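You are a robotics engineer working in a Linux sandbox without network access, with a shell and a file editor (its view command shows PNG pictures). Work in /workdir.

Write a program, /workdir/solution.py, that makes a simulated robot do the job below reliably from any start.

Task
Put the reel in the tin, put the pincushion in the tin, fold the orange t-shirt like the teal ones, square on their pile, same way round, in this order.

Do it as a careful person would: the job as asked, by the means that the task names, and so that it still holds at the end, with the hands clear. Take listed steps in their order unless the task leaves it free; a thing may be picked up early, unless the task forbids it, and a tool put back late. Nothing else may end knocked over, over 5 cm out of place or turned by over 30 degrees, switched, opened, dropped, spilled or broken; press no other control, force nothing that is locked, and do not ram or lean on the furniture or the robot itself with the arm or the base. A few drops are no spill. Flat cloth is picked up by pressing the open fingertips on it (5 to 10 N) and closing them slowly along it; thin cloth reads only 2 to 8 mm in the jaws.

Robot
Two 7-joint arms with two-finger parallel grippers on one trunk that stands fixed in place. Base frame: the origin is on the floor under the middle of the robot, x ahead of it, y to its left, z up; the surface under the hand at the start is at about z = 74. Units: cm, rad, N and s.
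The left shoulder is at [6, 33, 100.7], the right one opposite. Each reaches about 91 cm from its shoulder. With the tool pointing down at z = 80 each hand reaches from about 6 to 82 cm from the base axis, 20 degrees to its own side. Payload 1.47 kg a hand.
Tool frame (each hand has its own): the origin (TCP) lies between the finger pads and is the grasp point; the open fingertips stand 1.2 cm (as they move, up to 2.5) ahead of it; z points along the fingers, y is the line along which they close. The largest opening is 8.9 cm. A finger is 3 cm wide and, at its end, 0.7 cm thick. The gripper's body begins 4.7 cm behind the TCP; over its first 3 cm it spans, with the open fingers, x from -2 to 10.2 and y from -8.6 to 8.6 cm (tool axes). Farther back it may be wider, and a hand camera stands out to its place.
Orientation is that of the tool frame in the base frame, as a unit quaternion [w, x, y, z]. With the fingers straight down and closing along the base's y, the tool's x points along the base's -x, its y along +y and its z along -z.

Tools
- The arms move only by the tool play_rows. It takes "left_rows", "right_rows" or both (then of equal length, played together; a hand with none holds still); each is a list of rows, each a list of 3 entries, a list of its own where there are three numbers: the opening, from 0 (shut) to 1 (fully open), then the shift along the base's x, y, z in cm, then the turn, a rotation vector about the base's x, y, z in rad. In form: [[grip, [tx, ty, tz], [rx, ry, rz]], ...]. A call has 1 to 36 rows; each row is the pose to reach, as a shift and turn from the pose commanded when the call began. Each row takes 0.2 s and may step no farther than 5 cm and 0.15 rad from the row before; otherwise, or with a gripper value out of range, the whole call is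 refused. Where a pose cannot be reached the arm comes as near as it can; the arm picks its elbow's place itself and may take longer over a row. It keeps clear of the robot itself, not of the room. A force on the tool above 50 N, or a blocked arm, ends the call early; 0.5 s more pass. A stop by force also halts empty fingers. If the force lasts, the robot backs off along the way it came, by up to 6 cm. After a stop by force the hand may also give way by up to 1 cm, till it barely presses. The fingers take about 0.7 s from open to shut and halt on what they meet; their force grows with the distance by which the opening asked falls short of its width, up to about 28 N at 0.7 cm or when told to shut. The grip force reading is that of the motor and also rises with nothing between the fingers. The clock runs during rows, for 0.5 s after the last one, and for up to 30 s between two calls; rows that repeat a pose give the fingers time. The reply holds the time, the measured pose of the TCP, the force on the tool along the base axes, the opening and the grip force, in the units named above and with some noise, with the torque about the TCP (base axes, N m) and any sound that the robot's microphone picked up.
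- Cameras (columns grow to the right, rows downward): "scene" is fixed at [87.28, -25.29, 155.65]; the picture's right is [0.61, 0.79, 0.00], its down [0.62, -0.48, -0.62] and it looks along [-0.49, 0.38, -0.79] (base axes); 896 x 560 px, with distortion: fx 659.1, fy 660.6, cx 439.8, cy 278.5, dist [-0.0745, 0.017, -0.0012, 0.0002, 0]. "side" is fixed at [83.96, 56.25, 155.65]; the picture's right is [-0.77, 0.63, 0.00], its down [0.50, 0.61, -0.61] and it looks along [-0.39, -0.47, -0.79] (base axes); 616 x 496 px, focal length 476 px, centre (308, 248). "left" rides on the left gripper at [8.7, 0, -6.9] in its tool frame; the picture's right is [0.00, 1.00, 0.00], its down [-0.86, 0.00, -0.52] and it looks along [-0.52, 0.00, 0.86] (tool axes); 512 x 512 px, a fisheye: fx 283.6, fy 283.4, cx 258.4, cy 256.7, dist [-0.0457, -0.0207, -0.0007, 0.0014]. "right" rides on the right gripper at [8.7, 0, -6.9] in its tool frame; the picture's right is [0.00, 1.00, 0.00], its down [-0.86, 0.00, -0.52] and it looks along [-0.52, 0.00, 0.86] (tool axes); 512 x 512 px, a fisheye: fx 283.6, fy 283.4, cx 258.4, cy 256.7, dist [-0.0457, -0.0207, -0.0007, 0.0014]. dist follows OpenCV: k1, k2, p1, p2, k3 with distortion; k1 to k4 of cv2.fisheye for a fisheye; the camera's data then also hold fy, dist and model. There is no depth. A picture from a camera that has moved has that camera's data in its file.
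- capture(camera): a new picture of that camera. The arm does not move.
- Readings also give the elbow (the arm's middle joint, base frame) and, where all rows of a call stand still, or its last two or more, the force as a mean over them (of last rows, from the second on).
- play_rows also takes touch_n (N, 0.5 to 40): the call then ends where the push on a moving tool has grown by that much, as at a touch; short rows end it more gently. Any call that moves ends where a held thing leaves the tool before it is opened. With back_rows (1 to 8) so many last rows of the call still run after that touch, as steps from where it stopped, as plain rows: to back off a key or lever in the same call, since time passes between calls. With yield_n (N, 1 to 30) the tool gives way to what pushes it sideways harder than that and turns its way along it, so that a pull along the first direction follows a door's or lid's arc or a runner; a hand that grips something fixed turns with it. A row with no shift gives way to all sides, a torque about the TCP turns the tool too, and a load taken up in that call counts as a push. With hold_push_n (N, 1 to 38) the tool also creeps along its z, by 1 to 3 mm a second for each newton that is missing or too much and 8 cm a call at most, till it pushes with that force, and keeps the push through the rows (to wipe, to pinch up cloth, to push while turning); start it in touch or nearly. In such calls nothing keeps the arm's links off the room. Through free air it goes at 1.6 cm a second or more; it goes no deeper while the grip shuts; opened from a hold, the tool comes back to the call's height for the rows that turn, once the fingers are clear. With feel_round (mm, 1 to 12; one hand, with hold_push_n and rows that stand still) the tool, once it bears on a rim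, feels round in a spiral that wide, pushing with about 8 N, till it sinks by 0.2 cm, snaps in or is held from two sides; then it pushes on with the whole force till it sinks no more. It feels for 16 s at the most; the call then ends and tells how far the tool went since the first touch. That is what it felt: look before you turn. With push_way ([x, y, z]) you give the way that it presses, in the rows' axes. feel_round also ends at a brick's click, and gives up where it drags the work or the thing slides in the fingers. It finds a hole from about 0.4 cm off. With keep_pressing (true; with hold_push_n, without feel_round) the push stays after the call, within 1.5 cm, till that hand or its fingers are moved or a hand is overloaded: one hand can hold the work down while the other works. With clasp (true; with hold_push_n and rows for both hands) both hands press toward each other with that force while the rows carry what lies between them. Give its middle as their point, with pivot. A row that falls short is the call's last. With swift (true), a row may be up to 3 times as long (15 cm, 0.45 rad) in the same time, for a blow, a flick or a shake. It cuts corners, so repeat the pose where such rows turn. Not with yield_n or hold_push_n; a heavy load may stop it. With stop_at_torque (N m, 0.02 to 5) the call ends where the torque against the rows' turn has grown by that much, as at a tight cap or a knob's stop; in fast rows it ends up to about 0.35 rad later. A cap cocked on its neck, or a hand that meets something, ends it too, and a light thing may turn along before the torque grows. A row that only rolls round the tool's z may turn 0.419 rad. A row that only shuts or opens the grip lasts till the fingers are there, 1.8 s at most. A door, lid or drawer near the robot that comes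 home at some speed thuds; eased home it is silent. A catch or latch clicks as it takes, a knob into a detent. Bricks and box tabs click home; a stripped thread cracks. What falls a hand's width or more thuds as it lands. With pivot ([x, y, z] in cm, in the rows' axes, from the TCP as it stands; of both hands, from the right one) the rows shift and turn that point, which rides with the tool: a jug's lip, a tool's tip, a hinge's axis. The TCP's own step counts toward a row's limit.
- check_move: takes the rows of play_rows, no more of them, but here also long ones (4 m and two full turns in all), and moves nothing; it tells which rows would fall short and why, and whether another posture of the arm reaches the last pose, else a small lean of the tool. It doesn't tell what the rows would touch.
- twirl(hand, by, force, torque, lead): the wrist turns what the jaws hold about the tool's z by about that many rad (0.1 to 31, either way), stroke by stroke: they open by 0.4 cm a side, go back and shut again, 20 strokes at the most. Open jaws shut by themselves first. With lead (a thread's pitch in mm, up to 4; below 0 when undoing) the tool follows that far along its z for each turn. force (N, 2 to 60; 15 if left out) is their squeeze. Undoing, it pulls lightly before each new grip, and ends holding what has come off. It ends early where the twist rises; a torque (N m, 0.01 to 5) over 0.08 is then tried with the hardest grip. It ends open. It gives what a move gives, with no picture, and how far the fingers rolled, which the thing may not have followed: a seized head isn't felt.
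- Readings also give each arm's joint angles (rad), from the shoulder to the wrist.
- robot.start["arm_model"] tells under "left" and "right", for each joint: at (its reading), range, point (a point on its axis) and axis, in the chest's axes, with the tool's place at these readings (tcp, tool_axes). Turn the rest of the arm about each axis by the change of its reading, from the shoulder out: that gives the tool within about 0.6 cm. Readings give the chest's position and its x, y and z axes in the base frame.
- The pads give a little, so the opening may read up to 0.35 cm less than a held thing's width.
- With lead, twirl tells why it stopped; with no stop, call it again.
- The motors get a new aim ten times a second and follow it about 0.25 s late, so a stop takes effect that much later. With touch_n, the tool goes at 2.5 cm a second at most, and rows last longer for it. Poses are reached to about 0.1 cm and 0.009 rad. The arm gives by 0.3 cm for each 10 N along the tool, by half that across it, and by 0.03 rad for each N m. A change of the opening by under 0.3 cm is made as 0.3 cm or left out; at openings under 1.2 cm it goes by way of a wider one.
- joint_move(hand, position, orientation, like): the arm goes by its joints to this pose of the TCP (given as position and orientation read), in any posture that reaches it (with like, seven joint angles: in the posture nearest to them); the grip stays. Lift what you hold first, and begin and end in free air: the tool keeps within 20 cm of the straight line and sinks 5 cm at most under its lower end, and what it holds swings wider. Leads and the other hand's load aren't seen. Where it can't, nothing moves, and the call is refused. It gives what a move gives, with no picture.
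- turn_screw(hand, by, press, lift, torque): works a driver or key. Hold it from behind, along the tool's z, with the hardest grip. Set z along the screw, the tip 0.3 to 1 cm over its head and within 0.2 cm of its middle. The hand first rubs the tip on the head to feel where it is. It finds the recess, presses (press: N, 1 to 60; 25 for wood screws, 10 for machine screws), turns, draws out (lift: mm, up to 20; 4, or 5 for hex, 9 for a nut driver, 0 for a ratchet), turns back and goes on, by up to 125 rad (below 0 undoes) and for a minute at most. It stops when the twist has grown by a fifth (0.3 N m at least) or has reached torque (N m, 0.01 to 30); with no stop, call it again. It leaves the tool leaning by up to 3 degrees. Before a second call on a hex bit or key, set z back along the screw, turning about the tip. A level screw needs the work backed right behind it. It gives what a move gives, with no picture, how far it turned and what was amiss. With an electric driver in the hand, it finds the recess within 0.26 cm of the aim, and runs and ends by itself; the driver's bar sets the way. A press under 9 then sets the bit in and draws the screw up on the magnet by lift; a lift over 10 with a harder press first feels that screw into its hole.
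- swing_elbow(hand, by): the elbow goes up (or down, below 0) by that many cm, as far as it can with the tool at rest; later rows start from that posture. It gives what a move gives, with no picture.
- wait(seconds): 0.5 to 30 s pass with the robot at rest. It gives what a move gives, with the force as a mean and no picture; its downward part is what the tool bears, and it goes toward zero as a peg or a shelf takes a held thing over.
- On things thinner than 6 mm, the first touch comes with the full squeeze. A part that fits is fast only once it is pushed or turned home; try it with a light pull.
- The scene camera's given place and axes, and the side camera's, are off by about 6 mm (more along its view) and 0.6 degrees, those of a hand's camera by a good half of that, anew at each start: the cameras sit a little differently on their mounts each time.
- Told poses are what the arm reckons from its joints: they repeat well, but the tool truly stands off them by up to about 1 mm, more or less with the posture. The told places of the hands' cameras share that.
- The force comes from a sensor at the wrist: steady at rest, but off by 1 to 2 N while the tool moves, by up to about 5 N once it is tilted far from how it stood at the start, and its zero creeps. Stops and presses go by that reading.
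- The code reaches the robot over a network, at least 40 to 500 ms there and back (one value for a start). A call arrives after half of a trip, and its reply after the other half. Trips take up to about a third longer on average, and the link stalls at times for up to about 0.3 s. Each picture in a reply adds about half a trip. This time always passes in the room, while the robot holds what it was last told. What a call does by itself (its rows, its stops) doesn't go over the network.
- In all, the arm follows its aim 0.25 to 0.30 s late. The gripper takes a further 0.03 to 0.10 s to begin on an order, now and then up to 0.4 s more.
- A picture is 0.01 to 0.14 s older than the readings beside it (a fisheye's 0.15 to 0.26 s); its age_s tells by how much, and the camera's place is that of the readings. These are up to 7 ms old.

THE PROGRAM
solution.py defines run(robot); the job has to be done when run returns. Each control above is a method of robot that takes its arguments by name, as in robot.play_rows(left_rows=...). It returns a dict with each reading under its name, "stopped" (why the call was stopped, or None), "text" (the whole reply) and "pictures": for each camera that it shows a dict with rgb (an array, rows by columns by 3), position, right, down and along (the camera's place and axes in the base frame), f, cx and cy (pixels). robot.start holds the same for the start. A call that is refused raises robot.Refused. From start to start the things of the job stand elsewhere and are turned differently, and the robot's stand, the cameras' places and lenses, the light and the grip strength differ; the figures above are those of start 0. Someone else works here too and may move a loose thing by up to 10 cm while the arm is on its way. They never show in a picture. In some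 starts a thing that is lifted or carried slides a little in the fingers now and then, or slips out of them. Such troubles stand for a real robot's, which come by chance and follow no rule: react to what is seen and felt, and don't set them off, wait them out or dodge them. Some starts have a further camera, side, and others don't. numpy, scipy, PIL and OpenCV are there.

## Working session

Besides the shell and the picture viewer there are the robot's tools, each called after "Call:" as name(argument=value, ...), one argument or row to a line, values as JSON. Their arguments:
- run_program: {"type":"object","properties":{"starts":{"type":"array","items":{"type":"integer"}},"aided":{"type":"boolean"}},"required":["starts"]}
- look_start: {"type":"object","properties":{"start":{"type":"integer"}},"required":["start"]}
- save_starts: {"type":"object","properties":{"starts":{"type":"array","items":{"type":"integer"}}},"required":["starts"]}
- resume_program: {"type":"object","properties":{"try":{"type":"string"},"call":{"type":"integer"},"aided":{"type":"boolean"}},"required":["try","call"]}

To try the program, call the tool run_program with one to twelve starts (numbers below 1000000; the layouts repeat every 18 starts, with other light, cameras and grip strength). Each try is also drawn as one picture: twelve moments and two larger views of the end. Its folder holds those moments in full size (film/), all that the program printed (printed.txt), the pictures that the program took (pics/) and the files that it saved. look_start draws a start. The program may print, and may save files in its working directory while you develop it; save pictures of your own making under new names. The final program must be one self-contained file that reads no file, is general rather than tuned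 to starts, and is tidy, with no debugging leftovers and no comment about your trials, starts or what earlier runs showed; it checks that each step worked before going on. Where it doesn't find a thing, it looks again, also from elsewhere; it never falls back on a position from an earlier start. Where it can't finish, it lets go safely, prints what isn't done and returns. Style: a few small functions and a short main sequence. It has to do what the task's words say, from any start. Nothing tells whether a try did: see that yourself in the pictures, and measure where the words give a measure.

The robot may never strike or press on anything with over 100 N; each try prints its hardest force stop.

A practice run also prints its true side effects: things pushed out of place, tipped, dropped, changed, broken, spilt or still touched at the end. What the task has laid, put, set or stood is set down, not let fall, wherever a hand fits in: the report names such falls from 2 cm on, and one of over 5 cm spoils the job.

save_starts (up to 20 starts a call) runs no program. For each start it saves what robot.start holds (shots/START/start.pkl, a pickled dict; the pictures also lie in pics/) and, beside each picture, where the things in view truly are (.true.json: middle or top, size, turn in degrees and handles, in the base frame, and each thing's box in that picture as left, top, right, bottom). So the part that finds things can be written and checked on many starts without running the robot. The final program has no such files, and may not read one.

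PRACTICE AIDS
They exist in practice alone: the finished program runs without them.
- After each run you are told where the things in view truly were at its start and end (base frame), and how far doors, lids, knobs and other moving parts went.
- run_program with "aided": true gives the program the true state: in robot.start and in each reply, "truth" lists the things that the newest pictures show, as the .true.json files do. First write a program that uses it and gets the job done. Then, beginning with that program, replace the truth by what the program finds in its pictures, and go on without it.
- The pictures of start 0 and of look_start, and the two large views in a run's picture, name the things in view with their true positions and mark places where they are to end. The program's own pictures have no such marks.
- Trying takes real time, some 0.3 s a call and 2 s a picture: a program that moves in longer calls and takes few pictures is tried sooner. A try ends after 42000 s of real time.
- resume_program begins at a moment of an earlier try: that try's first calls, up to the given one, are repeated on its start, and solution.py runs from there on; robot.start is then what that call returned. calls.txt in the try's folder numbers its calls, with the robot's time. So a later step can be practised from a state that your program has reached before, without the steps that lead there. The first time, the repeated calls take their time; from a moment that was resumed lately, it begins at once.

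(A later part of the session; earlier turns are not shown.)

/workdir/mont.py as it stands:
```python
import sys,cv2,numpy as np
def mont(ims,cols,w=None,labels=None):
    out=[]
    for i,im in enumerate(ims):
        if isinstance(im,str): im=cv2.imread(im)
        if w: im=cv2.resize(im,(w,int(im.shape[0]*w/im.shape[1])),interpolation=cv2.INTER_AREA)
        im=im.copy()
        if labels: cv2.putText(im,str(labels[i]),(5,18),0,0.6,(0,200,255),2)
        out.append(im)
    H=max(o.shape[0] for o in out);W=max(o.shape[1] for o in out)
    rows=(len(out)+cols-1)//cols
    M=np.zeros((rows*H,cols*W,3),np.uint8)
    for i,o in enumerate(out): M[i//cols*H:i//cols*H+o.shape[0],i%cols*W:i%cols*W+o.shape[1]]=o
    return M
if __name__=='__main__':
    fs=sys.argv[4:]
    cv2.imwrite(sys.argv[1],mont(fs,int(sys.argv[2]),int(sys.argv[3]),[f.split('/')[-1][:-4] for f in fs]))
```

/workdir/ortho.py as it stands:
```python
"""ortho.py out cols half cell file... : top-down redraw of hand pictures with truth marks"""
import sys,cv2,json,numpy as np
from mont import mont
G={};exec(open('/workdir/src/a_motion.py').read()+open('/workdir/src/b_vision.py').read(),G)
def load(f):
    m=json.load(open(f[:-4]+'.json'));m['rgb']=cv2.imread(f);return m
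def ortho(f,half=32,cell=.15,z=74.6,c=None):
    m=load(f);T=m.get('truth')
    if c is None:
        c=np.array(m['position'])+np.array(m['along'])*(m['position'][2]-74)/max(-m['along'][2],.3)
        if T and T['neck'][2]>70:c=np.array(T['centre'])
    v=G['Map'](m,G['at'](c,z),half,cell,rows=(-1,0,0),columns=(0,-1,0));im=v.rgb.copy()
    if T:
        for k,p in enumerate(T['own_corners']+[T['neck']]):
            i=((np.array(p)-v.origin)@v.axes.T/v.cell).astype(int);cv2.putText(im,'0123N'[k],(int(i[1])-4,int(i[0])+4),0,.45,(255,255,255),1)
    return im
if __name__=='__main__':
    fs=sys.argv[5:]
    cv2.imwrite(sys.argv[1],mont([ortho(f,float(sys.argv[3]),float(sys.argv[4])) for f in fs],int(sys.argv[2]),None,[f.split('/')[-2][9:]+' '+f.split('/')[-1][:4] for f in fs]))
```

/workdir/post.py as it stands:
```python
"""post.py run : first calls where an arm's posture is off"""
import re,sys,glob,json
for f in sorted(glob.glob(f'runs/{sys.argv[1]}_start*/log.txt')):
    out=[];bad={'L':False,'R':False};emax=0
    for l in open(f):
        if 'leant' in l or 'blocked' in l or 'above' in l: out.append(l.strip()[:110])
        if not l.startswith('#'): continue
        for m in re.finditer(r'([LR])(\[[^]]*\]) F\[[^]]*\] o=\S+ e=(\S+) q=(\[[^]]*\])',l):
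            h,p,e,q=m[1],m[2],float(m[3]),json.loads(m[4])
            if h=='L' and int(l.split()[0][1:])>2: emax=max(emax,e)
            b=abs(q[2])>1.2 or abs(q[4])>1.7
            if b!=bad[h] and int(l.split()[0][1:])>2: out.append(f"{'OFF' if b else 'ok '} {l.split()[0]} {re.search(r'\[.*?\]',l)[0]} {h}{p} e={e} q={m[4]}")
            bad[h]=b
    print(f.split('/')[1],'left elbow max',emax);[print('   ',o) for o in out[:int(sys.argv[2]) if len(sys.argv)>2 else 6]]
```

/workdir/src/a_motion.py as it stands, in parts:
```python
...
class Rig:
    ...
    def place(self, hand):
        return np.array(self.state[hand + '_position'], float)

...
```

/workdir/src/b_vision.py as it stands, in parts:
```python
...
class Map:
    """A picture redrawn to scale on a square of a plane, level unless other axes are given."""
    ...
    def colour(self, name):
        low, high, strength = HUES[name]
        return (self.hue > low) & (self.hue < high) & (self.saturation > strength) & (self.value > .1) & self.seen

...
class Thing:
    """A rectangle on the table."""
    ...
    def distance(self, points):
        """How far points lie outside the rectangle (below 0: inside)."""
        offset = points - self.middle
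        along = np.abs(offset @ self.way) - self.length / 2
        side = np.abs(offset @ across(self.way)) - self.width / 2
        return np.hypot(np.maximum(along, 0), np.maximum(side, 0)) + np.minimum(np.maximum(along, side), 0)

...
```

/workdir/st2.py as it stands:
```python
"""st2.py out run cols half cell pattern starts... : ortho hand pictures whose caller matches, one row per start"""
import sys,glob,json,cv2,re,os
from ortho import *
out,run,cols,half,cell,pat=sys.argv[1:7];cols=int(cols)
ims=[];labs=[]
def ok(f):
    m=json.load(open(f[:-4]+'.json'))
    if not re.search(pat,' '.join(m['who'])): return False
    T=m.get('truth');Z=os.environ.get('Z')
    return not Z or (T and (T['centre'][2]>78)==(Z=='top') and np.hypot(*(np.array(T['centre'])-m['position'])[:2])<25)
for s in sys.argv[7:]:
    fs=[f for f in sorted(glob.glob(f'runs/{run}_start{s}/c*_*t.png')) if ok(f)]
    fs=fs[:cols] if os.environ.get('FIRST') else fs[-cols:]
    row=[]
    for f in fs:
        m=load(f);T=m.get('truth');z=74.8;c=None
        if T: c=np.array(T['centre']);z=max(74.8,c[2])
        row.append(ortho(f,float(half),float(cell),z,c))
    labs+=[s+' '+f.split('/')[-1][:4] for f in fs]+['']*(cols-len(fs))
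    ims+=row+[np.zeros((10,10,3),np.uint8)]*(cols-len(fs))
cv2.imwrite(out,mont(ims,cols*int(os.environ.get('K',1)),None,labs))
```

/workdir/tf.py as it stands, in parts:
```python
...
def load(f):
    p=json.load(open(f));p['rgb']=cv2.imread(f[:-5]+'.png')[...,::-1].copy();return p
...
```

Call:
run_program(
  starts=[54,55,56,57,58,59,61,62,64,65,67,69],
  aided=true,
)

```text
start 54: the program ran to its end; ended at 354 s after 173 calls; force stops 0; side effects: none; picture: runs/019_start54/film.png
truly, at the start (base frame, cm): reel middle [50.7, 7.6, 75.5], turned -60.0 degrees; mending tin top [57.6, 35.3, 74.4], turned -57.0 degrees; pincushion middle [48.1, -13.1, 75.6], turned 76.0 degrees; orange t-shirt middle [64.8, -6.5, 76.6], its own corners (two of the hem, then the upper outer ends) [[66.3, -7.7, 74.1], [64.6, -1.2, 74.1], [63.5, 2.9, 74.5], [69.1, -15.4, 74.1]], the middle of its top edge [67.9, 4.5, 74.1], 24% lying open; tin middle [57.6, 35.3, 75.7], turned -57.0 degrees
truly, at the end (base frame, cm): reel middle [55.6, 33.8, 75.9], turned -57.0 degrees; mending tin top [57.6, 35.3, 74.4], turned -57.0 degrees; pincushion middle [60.2, 37.0, 76.0], turned 157.0 degrees; orange t-shirt middle [76.8, -37.0, 79.3], its own corners (two of the hem, then the upper outer ends) [[82.0, -32.0, 78.9], [83.4, -36.8, 79.0], [81.7, -30.3, 79.0], [83.1, -37.0, 80.7]], the middle of its top edge [87.0, -31.4, 78.3], 29% lying open

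start 55: the program ran to its end; ended at 329 s after 174 calls; force stops 0; side effects: none; picture: runs/019_start55/film.png
truly, at the start (base frame, cm): reel middle [49.8, 26.4, 75.5], turned -36.0 degrees; mending tin top [59.5, 43.6, 74.4], turned -48.0 degrees; pincushion middle [53.9, -17.9, 75.6], turned 157.0 degrees; orange t-shirt middle [59.5, 6.0, 76.6], its own corners (two of the hem, then the upper outer ends) [[61.1, 4.9, 74.1], [59.1, 11.3, 74.1], [57.8, 15.3, 74.5], [64.3, -2.7, 74.1]], the middle of its top edge [62.2, 17.2, 74.1], 23% lying open; tin middle [59.5, 43.6, 75.7], turned -48.0 degrees
truly, at the end (base frame, cm): reel middle [57.8, 41.8, 75.9], turned -49.0 degrees; mending tin top [59.5, 43.6, 74.4], turned -48.0 degrees; pincushion middle [61.8, 45.6, 76.0], turned -115.0 degrees; orange t-shirt middle [75.5, -33.5, 79.4], its own corners (two of the hem, then the upper outer ends) [[82.3, -28.1, 78.8], [84.4, -33.0, 78.6], [77.6, -41.4, 79.2], [81.0, -34.0, 79.3]], the middle of its top edge [85.9, -29.6, 78.3], 29% lying open

start 56: the program ran to its end; ended at 438 s after 204 calls; force stops 0; side effects: none; picture: runs/019_start56/film.png
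truly, at the start (base frame, cm): reel middle [61.8, -15.5, 75.5], turned -164.0 degrees; mending tin top [76.4, -19.0, 74.4], turned 63.0 degrees; pincushion middle [43.1, -32.5, 75.6], turned 130.0 degrees; orange t-shirt middle [60.2, -41.2, 76.6], its own corners (two of the hem, then the upper outer ends) [[60.9, -43.0, 74.1], [62.6, -36.5, 74.1], [63.7, -32.4, 74.5], [59.7, -51.1, 74.1]], the middle of its top edge [68.3, -33.0, 74.1], 24% lying open; folded teal t-shirt middle [43.5, -75.6, 77.1], turned -165.0 degrees; folded teal t-shirt middle [43.1, -76.3, 75.0], turned -168.0 degrees
truly, at the end (base frame, cm): reel middle [74.2, -15.5, 75.9], turned 65.0 degrees; mending tin top [76.7, -18.5, 74.4], turned 64.0 degrees; pincushion middle [79.2, -19.4, 76.0], turned 103.0 degrees; orange t-shirt middle [43.7, -73.8, 79.5], its own corners (two of the hem, then the upper outer ends) [[49.5, -80.4, 78.8], [44.6, -81.0, 79.0], [43.9, -80.0, 79.2], [42.0, -78.6, 79.7]], the middle of its top edge [49.0, -83.0, 77.8], 27% lying open

start 57: the program ran to its end; ended at 353 s after 189 calls; force stops 0; side effects: none; picture: runs/019_start57/film.png
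truly, at the start (base frame, cm): reel middle [61.2, 46.0, 75.5], turned -117.0 degrees; mending tin top [64.0, 59.9, 74.4], turned 62.0 degrees; pincushion middle [48.2, 16.1, 75.6], turned -102.0 degrees; orange t-shirt middle [70.2, 22.0, 76.6], its own corners (two of the hem, then the upper outer ends) [[71.7, 20.8, 74.1], [70.4, 27.4, 74.1], [69.6, 31.5, 74.5], [73.9, 12.9, 74.1]], the middle of its top edge [74.1, 32.9, 74.1], 24% lying open
truly, at the end (base frame, cm): reel middle [61.6, 61.3, 75.9], turned 62.0 degrees; mending tin top [64.0, 59.9, 74.4], turned 62.0 degrees; pincushion middle [66.8, 58.6, 76.0], turned -108.0 degrees; orange t-shirt middle [72.4, -1.6, 79.4], its own corners (two of the hem, then the upper outer ends) [[78.6, 5.3, 79.2], [82.4, -1.3, 78.9], [69.4, -10.9, 79.2], [76.9, -0.7, 80.3]], the middle of its top edge [83.1, -0.4, 78.3], 30% lying open

start 58: the program ran to its end; ended at 417 s after 213 calls; force stops 0; side effects: none; picture: runs/019_start58/film.png
truly, at the start (base frame, cm): reel middle [71.8, -35.7, 75.5], turned 11.0 degrees; mending tin top [74.6, -16.7, 74.4], turned -87.0 degrees; pincushion middle [41.1, -47.3, 75.6], turned 77.0 degrees; orange t-shirt middle [57.5, -54.3, 76.6], its own corners (two of the hem, then the upper outer ends) [[58.1, -56.2, 74.1], [60.6, -50.0, 74.1], [62.1, -46.0, 74.5], [55.6, -64.1, 74.1]], the middle of its top edge [66.7, -47.4, 74.1], 24% lying open; tin middle [74.6, -16.7, 75.7], turned -87.0 degrees
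truly, at the end (base frame, cm): reel middle [72.4, -13.7, 75.9], turned 96.0 degrees; mending tin top [75.1, -16.0, 74.4], turned -86.0 degrees; pincushion middle [77.9, -15.4, 76.0], turned 106.0 degrees; orange t-shirt middle [47.0, -77.7, 79.5], its own corners (two of the hem, then the upper outer ends) [[52.7, -83.2, 79.1], [49.8, -81.9, 79.8], [45.4, -81.9, 79.7], [49.8, -79.1, 79.3]], the middle of its top edge [52.8, -87.8, 78.8], 27% lying open

start 59: the program ran to its end; ended at 360 s after 186 calls; force stops 0; side effects: none; picture: runs/019_start59/film.png
truly, at the start (base frame, cm): reel middle [56.3, 12.7, 75.5], turned 171.0 degrees; mending tin top [69.9, 34.1, 74.4], turned -158.0 degrees; pincushion middle [60.6, -5.0, 75.6], turned 107.0 degrees; orange t-shirt middle [75.4, 12.3, 76.6], its own corners (two of the hem, then the upper outer ends) [[77.3, 12.4, 74.1], [71.9, 16.3, 74.1], [68.4, 18.8, 74.5], [84.4, 8.2, 74.1]], the middle of its top edge [70.8, 22.9, 74.1], 24% lying open; tin middle [69.9, 34.1, 75.7], turned -158.0 degrees
truly, at the end (base frame, cm): reel middle [73.5, 32.8, 75.9], turned 23.0 degrees; mending tin top [69.8, 34.4, 74.4], turned -157.0 degrees; pincushion middle [68.6, 37.1, 76.0], turned 76.0 degrees; orange t-shirt middle [79.8, -20.9, 79.6], its own corners (two of the hem, then the upper outer ends) [[87.8, -17.8, 79.4], [87.6, -19.0, 79.7], [85.0, -24.0, 79.1], [77.0, -23.3, 78.8]], the middle of its top edge [89.2, -16.8, 78.4], 26% lying open

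start 61: the program ran to its end; ended at 387 s after 202 calls; force stops 0; side effects: none; picture: runs/019_start61/film.png
truly, at the start (base frame, cm): reel middle [51.0, 28.7, 75.5], turned 43.0 degrees; mending tin top [54.7, 47.5, 74.4], turned -63.0 degrees; pincushion middle [48.4, -28.3, 75.6], turned -25.0 degrees; orange t-shirt middle [62.7, 9.2, 76.6], its own corners (two of the hem, then the upper outer ends) [[64.4, 8.4, 74.1], [61.3, 14.3, 74.1], [59.2, 18.0, 74.5], [68.9, 1.5, 74.1]], the middle of its top edge [63.2, 20.7, 74.1], 24% lying open; tin middle [54.7, 47.5, 75.7], turned -63.0 degrees; folded teal t-shirt middle [69.1, -16.2, 77.1], turned -110.0 degrees
truly, at the end (base frame, cm): reel middle [52.4, 46.2, 75.9], turned -63.0 degrees; mending tin top [54.7, 47.5, 74.4], turned -63.0 degrees; pincushion middle [57.4, 48.8, 76.0], turned 58.0 degrees; orange t-shirt middle [67.6, -16.2, 79.4], its own corners (two of the hem, then the upper outer ends) [[75.2, -14.5, 79.0], [74.5, -20.2, 78.9], [72.9, -15.8, 78.6], [71.5, -21.7, 79.5]], the middle of its top edge [78.7, -18.3, 78.3], 29% lying open

start 62: the program ran to its end; ended at 143 s after 77 calls; force stops 0; side effects: none; picture: runs/019_start62/film.png
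truly, at the start (base frame, cm): reel middle [61.9, 41.8, 75.5], turned -68.0 degrees; mending tin top [60.4, 58.0, 74.4], turned 94.0 degrees; pincushion middle [57.5, 9.3, 75.6], turned 101.0 degrees; orange t-shirt middle [78.4, 22.1, 76.6], its own corners (two of the hem, then the upper outer ends) [[80.3, 22.2, 74.1], [74.9, 26.2, 74.1], [71.5, 28.7, 74.5], [87.3, 17.8, 74.1]], the middle of its top edge [73.9, 32.7, 74.1], 24% lying open; tin middle [60.4, 58.0, 75.7], turned 94.0 degrees; folded teal t-shirt middle [76.4, -2.6, 77.1], turned -56.0 degrees; folded teal t-shirt middle [77.6, -3.0, 75.0], turned -58.0 degrees
truly, at the end (base frame, cm): reel middle [57.5, 58.4, 75.9], turned 91.0 degrees; mending tin top [60.4, 58.0, 74.4], turned 94.0 degrees; pincushion middle [63.2, 58.6, 76.0], turned 129.0 degrees; orange t-shirt middle [78.4, 22.1, 76.6], its own corners (two of the hem, then the upper outer ends) [[80.3, 22.2, 74.1], [74.9, 26.2, 74.1], [71.5, 28.7, 74.5], [87.3, 17.8, 74.1]], the middle of its top edge [73.9, 32.7, 74.1], 24% lying open
Not done: fold the shirt onto the pile (the pile was not found).

start 64: the program ran to its end; ended at 427 s after 194 calls; force stops 0; side effects: none; picture: runs/019_start64/film.png
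truly, at the start (base frame, cm): reel middle [56.6, 22.7, 75.5], turned 9.0 degrees; mending tin top [65.3, 52.8, 74.4], turned -82.0 degrees; pincushion middle [55.7, 4.4, 75.6], turned -2.0 degrees; orange t-shirt middle [72.2, 21.5, 76.6], its own corners (two of the hem, then the upper outer ends) [[74.1, 21.1, 74.1], [69.7, 26.2, 74.1], [66.9, 29.3, 74.5], [80.0, 15.4, 74.1]], the middle of its top edge [70.1, 32.7, 74.1], 24% lying open; tin middle [65.3, 52.8, 75.7], turned -82.0 degrees
truly, at the end (base frame, cm): reel middle [63.0, 53.1, 75.9], turned 99.0 degrees; mending tin top [65.4, 52.9, 74.4], turned -82.0 degrees; pincushion middle [68.2, 53.9, 76.0], turned 37.0 degrees; orange t-shirt middle [74.0, -21.1, 79.4], its own corners (two of the hem, then the upper outer ends) [[80.2, -21.3, 79.4], [80.7, -24.3, 78.8], [77.6, -24.3, 79.1], [79.6, -22.9, 80.3]], the middle of its top edge [85.5, -19.3, 78.3], 30% lying open

start 65: the program ran to its end; ended at 392 s after 214 calls; force stops 0; side effects: none; picture: runs/019_start65/film.png
truly, at the start (base frame, cm): reel middle [60.6, -30.7, 75.5], turned 53.0 degrees; mending tin top [71.3, -22.1, 74.4], turned 60.0 degrees; pincushion middle [30.5, -47.6, 75.6], turned -128.0 degrees; orange t-shirt middle [55.5, -46.8, 76.6], its own corners (two of the hem, then the upper outer ends) [[56.1, -48.5, 74.1], [58.3, -42.2, 74.1], [59.7, -38.2, 74.5], [54.1, -56.5, 74.1]], the middle of its top edge [64.3, -39.4, 74.1], 24% lying open; folded teal t-shirt middle [37.5, -73.2, 77.1], turned -143.0 degrees; folded teal t-shirt middle [37.1, -74.8, 75.0], turned -146.0 degrees
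truly, at the end (base frame, cm): reel middle [69.2, -20.4, 75.9], turned -118.0 degrees; mending tin top [71.8, -21.5, 74.4], turned 61.0 degrees; pincushion middle [75.4, -23.1, 76.0], turned -124.0 degrees; orange t-shirt middle [37.4, -71.8, 79.4], its own corners (two of the hem, then the upper outer ends) [[43.7, -77.0, 79.1], [41.7, -77.0, 79.4], [39.5, -79.1, 79.3], [39.4, -70.6, 79.2]], the middle of its top edge [46.4, -79.2, 78.2], 28% lying open

start 67: the program ran to its end; ended at 293 s after 148 calls; force stops 0; side effects: none; picture: runs/019_start67/film.png
truly, at the start (base frame, cm): reel middle [55.3, 42.9, 75.5], turned 60.0 degrees; mending tin top [60.5, 57.1, 74.4], turned 89.0 degrees; pincushion middle [71.6, -5.7, 75.6], turned -59.0 degrees; orange t-shirt middle [71.5, 18.8, 76.6], its own corners (two of the hem, then the upper outer ends) [[73.1, 17.7, 74.1], [71.0, 24.1, 74.1], [69.6, 28.1, 74.5], [76.4, 10.2, 74.1]], the middle of its top edge [73.9, 30.0, 74.1], 23% lying open; tin middle [60.5, 57.1, 75.7], turned 89.0 degrees; folded teal t-shirt middle [61.0, -26.1, 77.1], turned -79.0 degrees; folded teal t-shirt middle [62.3, -26.1, 75.0], turned -82.0 degrees
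truly, at the end (base frame, cm): reel middle [57.8, 57.3, 75.9], turned 89.0 degrees; mending tin top [60.6, 57.1, 74.4], turned 89.0 degrees; pincushion middle [63.4, 57.1, 76.0], turned -31.0 degrees; orange t-shirt middle [59.8, -26.1, 79.5], its own corners (two of the hem, then the upper outer ends) [[66.4, -21.7, 78.4], [67.5, -27.4, 79.1], [64.6, -27.8, 79.0], [60.3, -24.6, 79.1]], the middle of its top edge [70.8, -25.4, 78.3], 29% lying open

start 69: the program ran to its end; ended at 359 s after 183 calls; force stops 0; side effects: none; picture: runs/019_start69/film.png
truly, at the start (base frame, cm): reel middle [53.4, 16.7, 75.5], turned 144.0 degrees; mending tin top [75.9, 35.5, 74.4], turned -151.0 degrees; pincushion middle [66.6, -7.8, 75.6], turned 86.0 degrees; orange t-shirt middle [76.3, 7.3, 76.6], its own corners (two of the hem, then the upper outer ends) [[78.0, 6.4, 74.1], [75.4, 12.6, 74.1], [73.7, 16.5, 74.5], [81.8, -0.9, 74.1]], the middle of its top edge [77.9, 18.7, 74.1], 24% lying open; folded teal t-shirt middle [66.5, -26.9, 77.1], turned -56.0 degrees; folded teal t-shirt middle [67.6, -27.3, 75.0], turned -59.0 degrees
truly, at the end (base frame, cm): reel middle [75.6, 39.1, 75.9], turned 28.0 degrees; mending tin top [76.1, 35.7, 74.4], turned -151.0 degrees; pincushion middle [77.8, 33.8, 76.0], turned 60.0 degrees; orange t-shirt middle [64.2, -26.7, 79.4], its own corners (two of the hem, then the upper outer ends) [[67.0, -17.4, 79.9], [68.7, -26.5, 79.0], [69.0, -28.7, 79.2], [69.5, -24.3, 78.3]], the middle of its top edge [77.6, -25.6, 77.4], 31% lying open
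```

```bash
cd /workdir; S="54 55 56 57 58 59 61 64 65 67 69"; K=6 python3 st2.py view/a.png 019 1 18 .14 'see_folded.*look' $S; K=6 python3 st2.py view/b.png 019 1 28 .22 'lay_out' $S; python3 post.py 019 3 | cut -c1-160; grep ' pic ' runs/019_start62/log.txt | tail -14 | cut -c1-70
```

```text
019_start54 left elbow max 44.0
019_start55 left elbow max 44.0
019_start56 left elbow max 34.0
    OFF #163 ['pinch:1009', 'take:1345'] L[45.0,-27.2,82.1] e=7.0 q=[-1.6,-0.9,2.4,1.5,0.7,0.6,-0.5]
    ok  #171 ['unwind:254', '_unw:1609'] L[48.0,27.0,108.1] e=34.0 q=[0.1,-0.5,0.0,2.3,0.0,0.9,-0.0]
019_start57 left elbow max 42.0
    OFF #154 ['pinch:1009', 'take:1345'] R[50.7,15.7,82.0] e=-8.0 q=[-1.6,-0.9,2.3,1.6,0.8,0.8,1.9]
    ok  #163 ['unwind:254', '_unw:1609'] R[48.0,-27.0,107.9] e=-34.0 q=[0.1,-0.5,0.0,2.3,0.0,0.9,0.0]
019_start58 left elbow max 34.0
019_start59 left elbow max 40.0
019_start61 left elbow max 48.0
019_start62 left elbow max 41.0
019_start64 left elbow max 39.0
    OFF #160 ['pinch:1009', 'take:1345'] R[56.4,3.0,82.0] e=-11.0 q=[-1.7,-0.8,2.2,1.8,0.8,0.7,1.9]
    ok  #169 ['unwind:254', '_unw:1609'] R[48.0,-27.0,107.9] e=-34.0 q=[0.1,-0.5,0.0,2.3,-0.0,0.9,0.0]
019_start65 left elbow max 35.0
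019_start67 left elbow max 41.0
019_start69 left elbow max 40.0
    OFF #142 ['pinch:1009', 'take:1345'] R[56.9,5.4,82.0] e=-11.0 q=[-1.8,-0.8,2.3,1.7,0.8,0.8,1.8]
    ok  #151 ['unwind:254', '_unw:1609'] R[48.0,-27.0,108.0] e=-34.0 q=[0.1,-0.5,0.0,2.3,0.0,0.9,-0.0]
#50 pic c050_left ['find:600', 'put_in_tin:696'] [[[80.3, 22.2, 74.1],
#52 pic c052_right ['find:600', '__init__:886'] [[[80.3, 22.2, 74.1], 
#54 pic c054_left ['find:595', '__init__:886'] [[[80.3, 22.2, 74.1], [
#56 pic c056_right ['find:595', '__init__:886'] [[[80.3, 22.2, 74.1], 
#58 pic c058_left ['find:595', '__init__:886'] [[[80.3, 22.2, 74.1], [
#60 pic c060_right ['find:595', '__init__:886'] [[[80.3, 22.2, 74.1], 
#62 pic c062_right ['find:595', '__init__:886'] [[[80.3, 22.2, 74.1], 
#64 pic c064_left ['find:595', '__init__:886'] [[[80.3, 22.2, 74.1], [
#66 pic c066_right ['find:600', '__init__:886'] [[[80.3, 22.2, 74.1], 
#68 pic c068_right ['find:595', '__init__:886'] [[[80.3, 22.2, 74.1], 
#70 pic c070_left ['find:595', '__init__:886'] [[[80.3, 22.2, 74.1], [
#72 pic c072_right ['find:600', '__init__:886'] [[[80.3, 22.2, 74.1], 
#74 pic c074_right ['find:595', '__init__:886'] [[[80.3, 22.2, 74.1], 
#76 pic c076_right ['find:595', '__init__:886'] [[[80.3, 22.2, 74.1], 
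```

View /workdir/view/a.png

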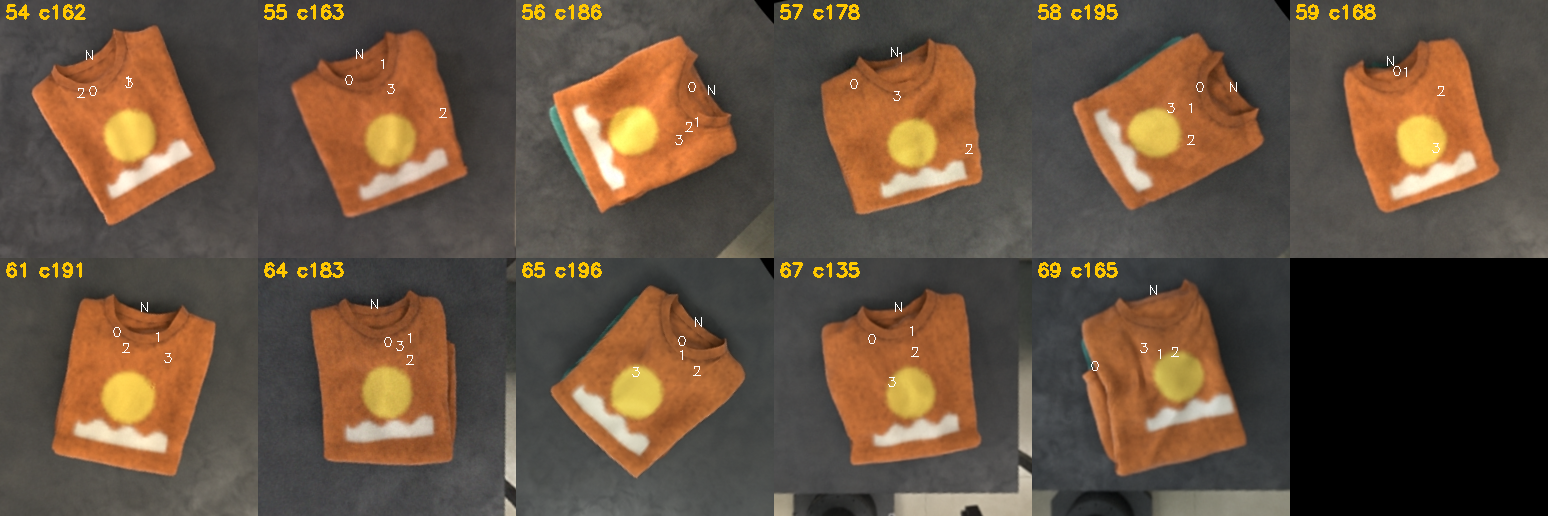

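View /workdir/view/b.png

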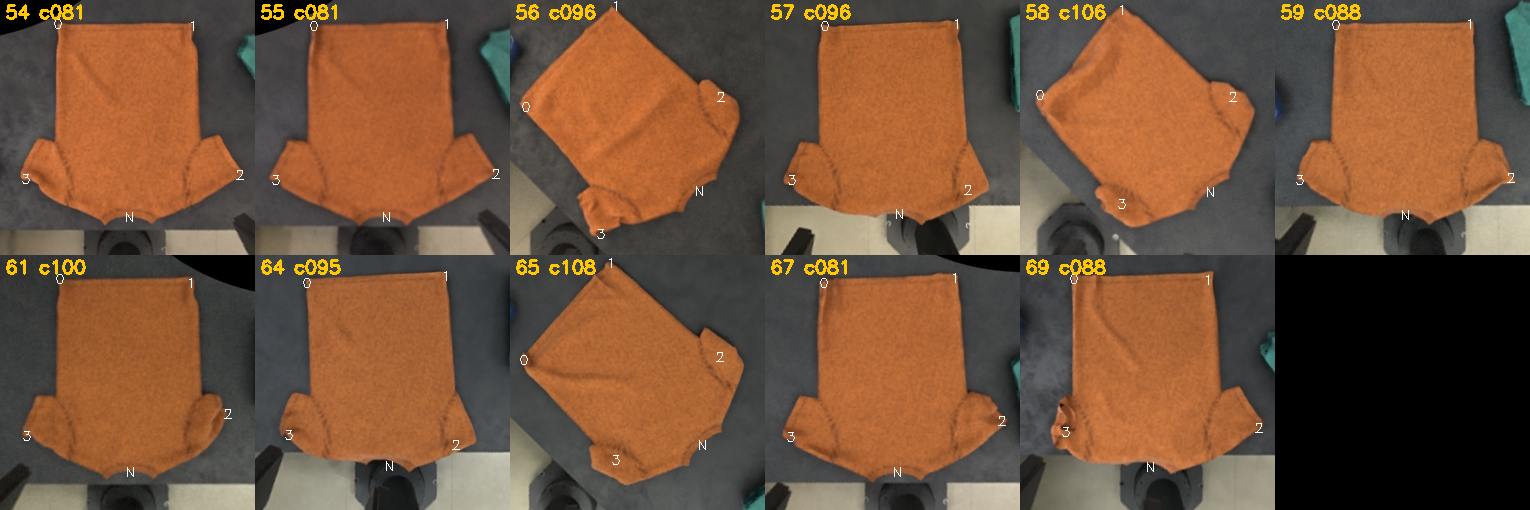

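```bash
cd /workdir; python3 - <<'E'
from tf import *
d='runs/019_start62/'
ims=[]
for f in ('c052_right','c066_right'):
    p=load(d+f+'.json');v=Map(p,np.array([76.4,-2.6,78]),34,.15,rows=(-1,0,0),columns=(0,-1,0))
    m=v.colour('teal');P=Thing(np.array([76.4,-2.6,78]),np.array([1.,0,0]),12,12).distance(v.points)<0
    print(f,np.round(p['position']),'hue',np.percentile(v.hue[P],[2,50,98]).round(),'sat',np.percentile(v.saturation[P],[2,50,98]).round(2),'val',np.percentile(v.value[P],[2,50,98]).round(2))
    T=(v.value<.4)&v.seen&~P&(v.points[...,0]>55)&(v.points[...,1]<-20)&(v.points[...,1]>-32)
    print('   table hue',np.percentile(v.hue[T],[2,50,98]).round(),'sat',np.percentile(v.saturation[T],[2,50,98]).round(2))
    ims+=[v.rgb[...,::-1].copy(),np.repeat(m[...,None]*np.uint8(255),3,2)]
cv2.imwrite('view/a.png',mont(ims,4,None,['']*4))
E
```

```text
c052_right [ 75.  -3. 114.] hue [139. 144. 147.] sat [0.3  0.34 0.37] val [0.54 0.64 0.69]
   table hue [26. 29. 32.] sat [0.26 0.28 0.32]
c066_right [ 75.  -3. 114.] hue [139. 144. 147.] sat [0.3  0.34 0.37] val [0.55 0.65 0.7 ]
   table hue [26. 29. 32.] sat [0.26 0.28 0.32]
```

View /workdir/view/a.png

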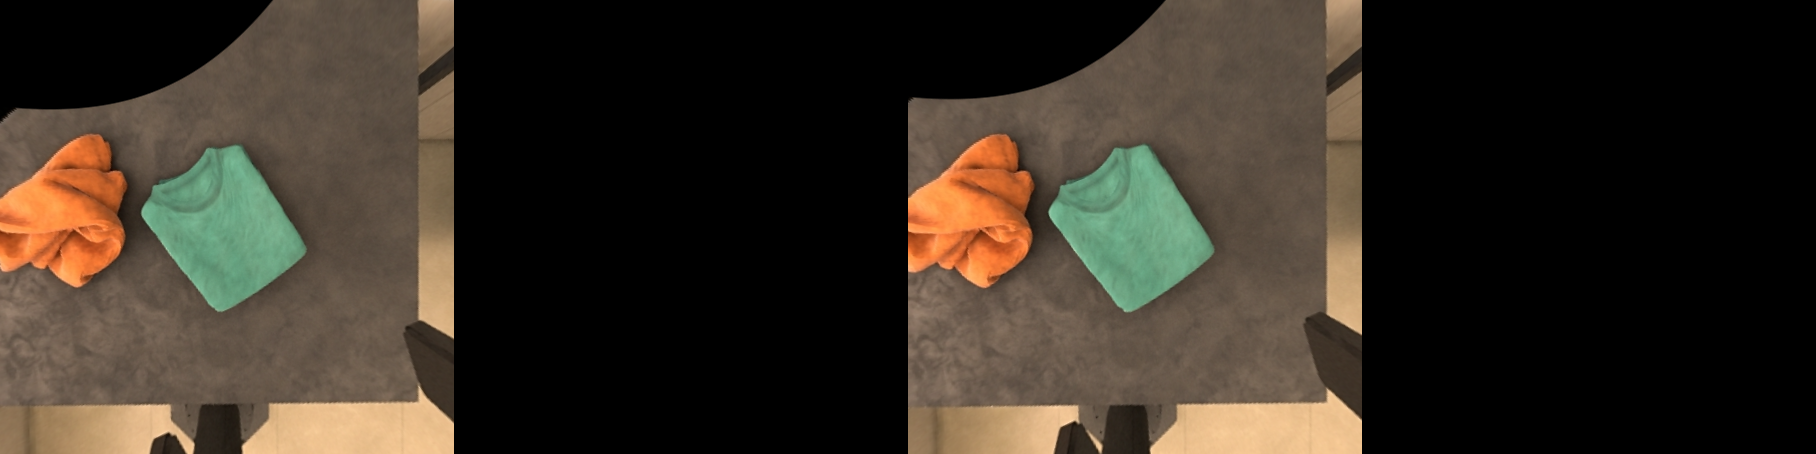

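Call:
save_starts(
  starts=[62,1001,1002,1003,1004,1005,1006,1007,1008,1009,1010,1011,1012,1013,1014,1015,1016,1017,1018,1019],
)

```text
shots/62: start.pkl, pics/000_scene.true.json, pics/000_right.true.json, pics/000_left.true.json, pics/000_side.true.json
shots/1001: start.pkl, pics/000_scene.true.json, pics/000_right.true.json, pics/000_left.true.json, pics/000_side.true.json
shots/1002: start.pkl, pics/000_scene.true.json, pics/000_right.true.json, pics/000_left.true.json, pics/000_side.true.json
shots/1003: start.pkl, pics/000_scene.true.json, pics/000_right.true.json, pics/000_left.true.json, pics/000_side.true.json
shots/1004: start.pkl, pics/000_scene.true.json, pics/000_right.true.json, pics/000_left.true.json, pics/000_side.true.json
shots/1005: start.pkl, pics/000_scene.true.json, pics/000_right.true.json, pics/000_left.true.json, pics/000_side.true.json
shots/1006: start.pkl, pics/000_scene.true.json, pics/000_right.true.json, pics/000_left.true.json, pics/000_side.true.json
shots/1007: start.pkl, pics/000_scene.true.json, pics/000_right.true.json, pics/000_left.true.json, pics/000_side.true.json
shots/1008: start.pkl, pics/000_scene.true.json, pics/000_right.true.json, pics/000_left.true.json, pics/000_side.true.json
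shots/1009: start.pkl, pics/000_scene.true.json, pics/000_right.true.json, pics/000_left.true.json, pics/000_side.true.json
shots/1010: start.pkl, pics/000_scene.true.json, pics/000_right.true.json, pics/000_left.true.json, pics/000_side.true.json
shots/1011: start.pkl, pics/000_scene.true.json, pics/000_right.true.json, pics/000_left.true.json, pics/000_side.true.json
shots/1012: start.pkl, pics/000_scene.true.json, pics/000_right.true.json, pics/000_left.true.json, pics/000_side.true.json
shots/1013: start.pkl, pics/000_scene.true.json, pics/000_right.true.json, pics/000_left.true.json, pics/000_side.true.json
shots/1014: start.pkl, pics/000_scene.true.json, pics/000_right.true.json, pics/000_left.true.json, pics/000_side.true.json
shots/1015: start.pkl, pics/000_scene.true.json, pics/000_right.true.json, pics/000_left.true.json, pics/000_side.true.json
shots/1016: start.pkl, pics/000_scene.true.json, pics/000_right.true.json, pics/000_left.true.json, pics/000_side.true.json
shots/1017: start.pkl, pics/000_scene.true.json, pics/000_right.true.json, pics/000_left.true.json, pics/000_side.true.json
shots/1018: start.pkl, pics/000_scene.true.json, pics/000_right.true.json, pics/000_left.true.json, pics/000_side.true.json
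shots/1019: start.pkl, pics/000_scene.true.json, pics/000_right.true.json, pics/000_left.true.json, pics/000_side.true.json
```

```bash
cd /workdir; cat tv.py; ls shots/62 shots/62/pics
```

```text
import glob,json,pickle,time
for f in ('src/a_motion.py','src/b_vision.py'): exec(open(f).read())
from cam import load
def truth(i):
    T={}
    for f in glob.glob(f'shots/{i}/pics/*.true.json'):
        for t in json.load(open(f))['things']:
            if t['name'].startswith('folded') and t['centre'][2]<76: continue
            T[{'folded teal t-shirt':'pile','orange t-shirt':'shirt'}.get(t['name'],t['name'])]=t
    return T
if __name__=='__main__':
  for i in range(18):
    T=truth(i)
    fs=glob.glob(f'runs/005_start{i}/pics/00[45]_*.png')
    D=pickle.load(open(f'shots/{i}/start.pkl','rb'))['pictures'];P=[load(f) for f in fs]+[D['left'],D['right']]
    for p in P:p['jaws']=8.88
    t0=time.time();tb=Table(P);s=f'{i} {len(fs)} edge {np.degrees(np.arctan2(tb.inward[1],tb.inward[0])):.1f} {tb.near:.1f} |'
    for n in SEEN_AT:
        t=next(filter(None,(see(n,p,tb) for p in P)),None)
        if t is None: s+=f' {n} NONE |';continue
        if n not in T: s+=f' {n} {t.middle[:2].round(0)}|';continue
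        s+=f" {n} {gap(t.middle,T[n]['centre']):.1f} {t.length:.1f}x{t.width:.1f}"
        if n in('reel','tin','pile'): s+=' a%.0f'%((np.degrees(np.arctan2(t.way[1],t.way[0]))-T[n]['yaw'])%(360 if n=='pile' else 180))
        s+=' |'
    print(s,round(time.time()-t0,1))
shots/62:
pics
start.pkl

shots/62/pics:
000_left.json
000_left.png
000_left.true.json
000_right.json
000_right.png
000_right.true.json
000_scene.json
000_scene.png
000_scene.true.json
000_side.json
000_side.png
000_side.true.json
```

Call:
save_starts(
  starts=[1020,1021,1022,1023,1024,1025,1026,1027,1028,1029,1030,1031,1032,1033,1034,1035,1036,1037,1038,1039],
)

```text
shots/1020: start.pkl, pics/000_scene.true.json, pics/000_right.true.json, pics/000_left.true.json, pics/000_side.true.json
shots/1021: start.pkl, pics/000_scene.true.json, pics/000_right.true.json, pics/000_left.true.json, pics/000_side.true.json
shots/1022: start.pkl, pics/000_scene.true.json, pics/000_right.true.json, pics/000_left.true.json, pics/000_side.true.json
shots/1023: start.pkl, pics/000_scene.true.json, pics/000_right.true.json, pics/000_left.true.json, pics/000_side.true.json
shots/1024: start.pkl, pics/000_scene.true.json, pics/000_right.true.json, pics/000_left.true.json, pics/000_side.true.json
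shots/1025: start.pkl, pics/000_scene.true.json, pics/000_right.true.json, pics/000_left.true.json, pics/000_side.true.json
shots/1026: start.pkl, pics/000_scene.true.json, pics/000_right.true.json, pics/000_left.true.json, pics/000_side.true.json
shots/1027: start.pkl, pics/000_scene.true.json, pics/000_right.true.json, pics/000_left.true.json, pics/000_side.true.json
shots/1028: start.pkl, pics/000_scene.true.json, pics/000_right.true.json, pics/000_left.true.json, pics/000_side.true.json
shots/1029: start.pkl, pics/000_scene.true.json, pics/000_right.true.json, pics/000_left.true.json, pics/000_side.true.json
shots/1030: start.pkl, pics/000_scene.true.json, pics/000_right.true.json, pics/000_left.true.json, pics/000_side.true.json
shots/1031: start.pkl, pics/000_scene.true.json, pics/000_right.true.json, pics/000_left.true.json, pics/000_side.true.json
shots/1032: start.pkl, pics/000_scene.true.json, pics/000_right.true.json, pics/000_left.true.json, pics/000_side.true.json
shots/1033: start.pkl, pics/000_scene.true.json, pics/000_right.true.json, pics/000_left.true.json, pics/000_side.true.json
shots/1034: start.pkl, pics/000_scene.true.json, pics/000_right.true.json, pics/000_left.true.json, pics/000_side.true.json
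shots/1035: start.pkl, pics/000_scene.true.json, pics/000_right.true.json, pics/000_left.true.json, pics/000_side.true.json
shots/1036: start.pkl, pics/000_scene.true.json, pics/000_right.true.json, pics/000_left.true.json, pics/000_side.true.json
shots/1037: start.pkl, pics/000_scene.true.json, pics/000_right.true.json, pics/000_left.true.json, pics/000_side.true.json
shots/1038: start.pkl, pics/000_scene.true.json, pics/000_right.true.json, pics/000_left.true.json, pics/000_side.true.json
shots/1039: start.pkl, pics/000_scene.true.json, pics/000_right.true.json, pics/000_left.true.json, pics/000_side.true.json
```

Call:
save_starts(
  starts=[1040,1041,1042,1043,1044,1045,1046,1047,1048,1049,1050,1051,1052,1053,1054,1055,1056,1057,1058,1059],
)

```text
shots/1040: start.pkl, pics/000_scene.true.json, pics/000_right.true.json, pics/000_left.true.json, pics/000_side.true.json
shots/1041: start.pkl, pics/000_scene.true.json, pics/000_right.true.json, pics/000_left.true.json, pics/000_side.true.json
shots/1042: start.pkl, pics/000_scene.true.json, pics/000_right.true.json, pics/000_left.true.json, pics/000_side.true.json
shots/1043: start.pkl, pics/000_scene.true.json, pics/000_right.true.json, pics/000_left.true.json, pics/000_side.true.json
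shots/1044: start.pkl, pics/000_scene.true.json, pics/000_right.true.json, pics/000_left.true.json, pics/000_side.true.json
shots/1045: start.pkl, pics/000_scene.true.json, pics/000_right.true.json, pics/000_left.true.json, pics/000_side.true.json
shots/1046: start.pkl, pics/000_scene.true.json, pics/000_right.true.json, pics/000_left.true.json, pics/000_side.true.json
shots/1047: start.pkl, pics/000_scene.true.json, pics/000_right.true.json, pics/000_left.true.json, pics/000_side.true.json
shots/1048: start.pkl, pics/000_scene.true.json, pics/000_right.true.json, pics/000_left.true.json, pics/000_side.true.json
shots/1049: start.pkl, pics/000_scene.true.json, pics/000_right.true.json, pics/000_left.true.json, pics/000_side.true.json
shots/1050: start.pkl, pics/000_scene.true.json, pics/000_right.true.json, pics/000_left.true.json, pics/000_side.true.json
shots/1051: start.pkl, pics/000_scene.true.json, pics/000_right.true.json, pics/000_left.true.json, pics/000_side.true.json
shots/1052: start.pkl, pics/000_scene.true.json, pics/000_right.true.json, pics/000_left.true.json, pics/000_side.true.json
shots/1053: start.pkl, pics/000_scene.true.json, pics/000_right.true.json, pics/000_left.true.json, pics/000_side.true.json
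shots/1054: start.pkl, pics/000_scene.true.json, pics/000_right.true.json, pics/000_left.true.json, pics/000_side.true.json
shots/1055: start.pkl, pics/000_scene.true.json, pics/000_right.true.json, pics/000_left.true.json, pics/000_side.true.json
shots/1056: start.pkl, pics/000_scene.true.json, pics/000_right.true.json, pics/000_left.true.json, pics/000_side.true.json
shots/1057: start.pkl, pics/000_scene.true.json, pics/000_right.true.json, pics/000_left.true.json, pics/000_side.true.json
shots/1058: start.pkl, pics/000_scene.true.json, pics/000_right.true.json, pics/000_left.true.json, pics/000_side.true.json
shots/1059: start.pkl, pics/000_scene.true.json, pics/000_right.true.json, pics/000_left.true.json, pics/000_side.true.json
```

```bash
cd /workdir; python3 - <<'E'
import glob,cv2,numpy as np
from mont import mont
ids=[62]+list(range(1001,1060))
ims=[cv2.resize(cv2.imread(f'shots/{i}/pics/000_right.png'),(150,150),interpolation=cv2.INTER_AREA) for i in ids]
cv2.imwrite('view/a.png',mont(ims,10,None,[str(i) for i in ids]))
cv2.imwrite('view/b.png',np.hstack([cv2.imread(f'shots/62/pics/000_{c}.png') for c in('left','right')]))
E
```

```text
(no output)
```

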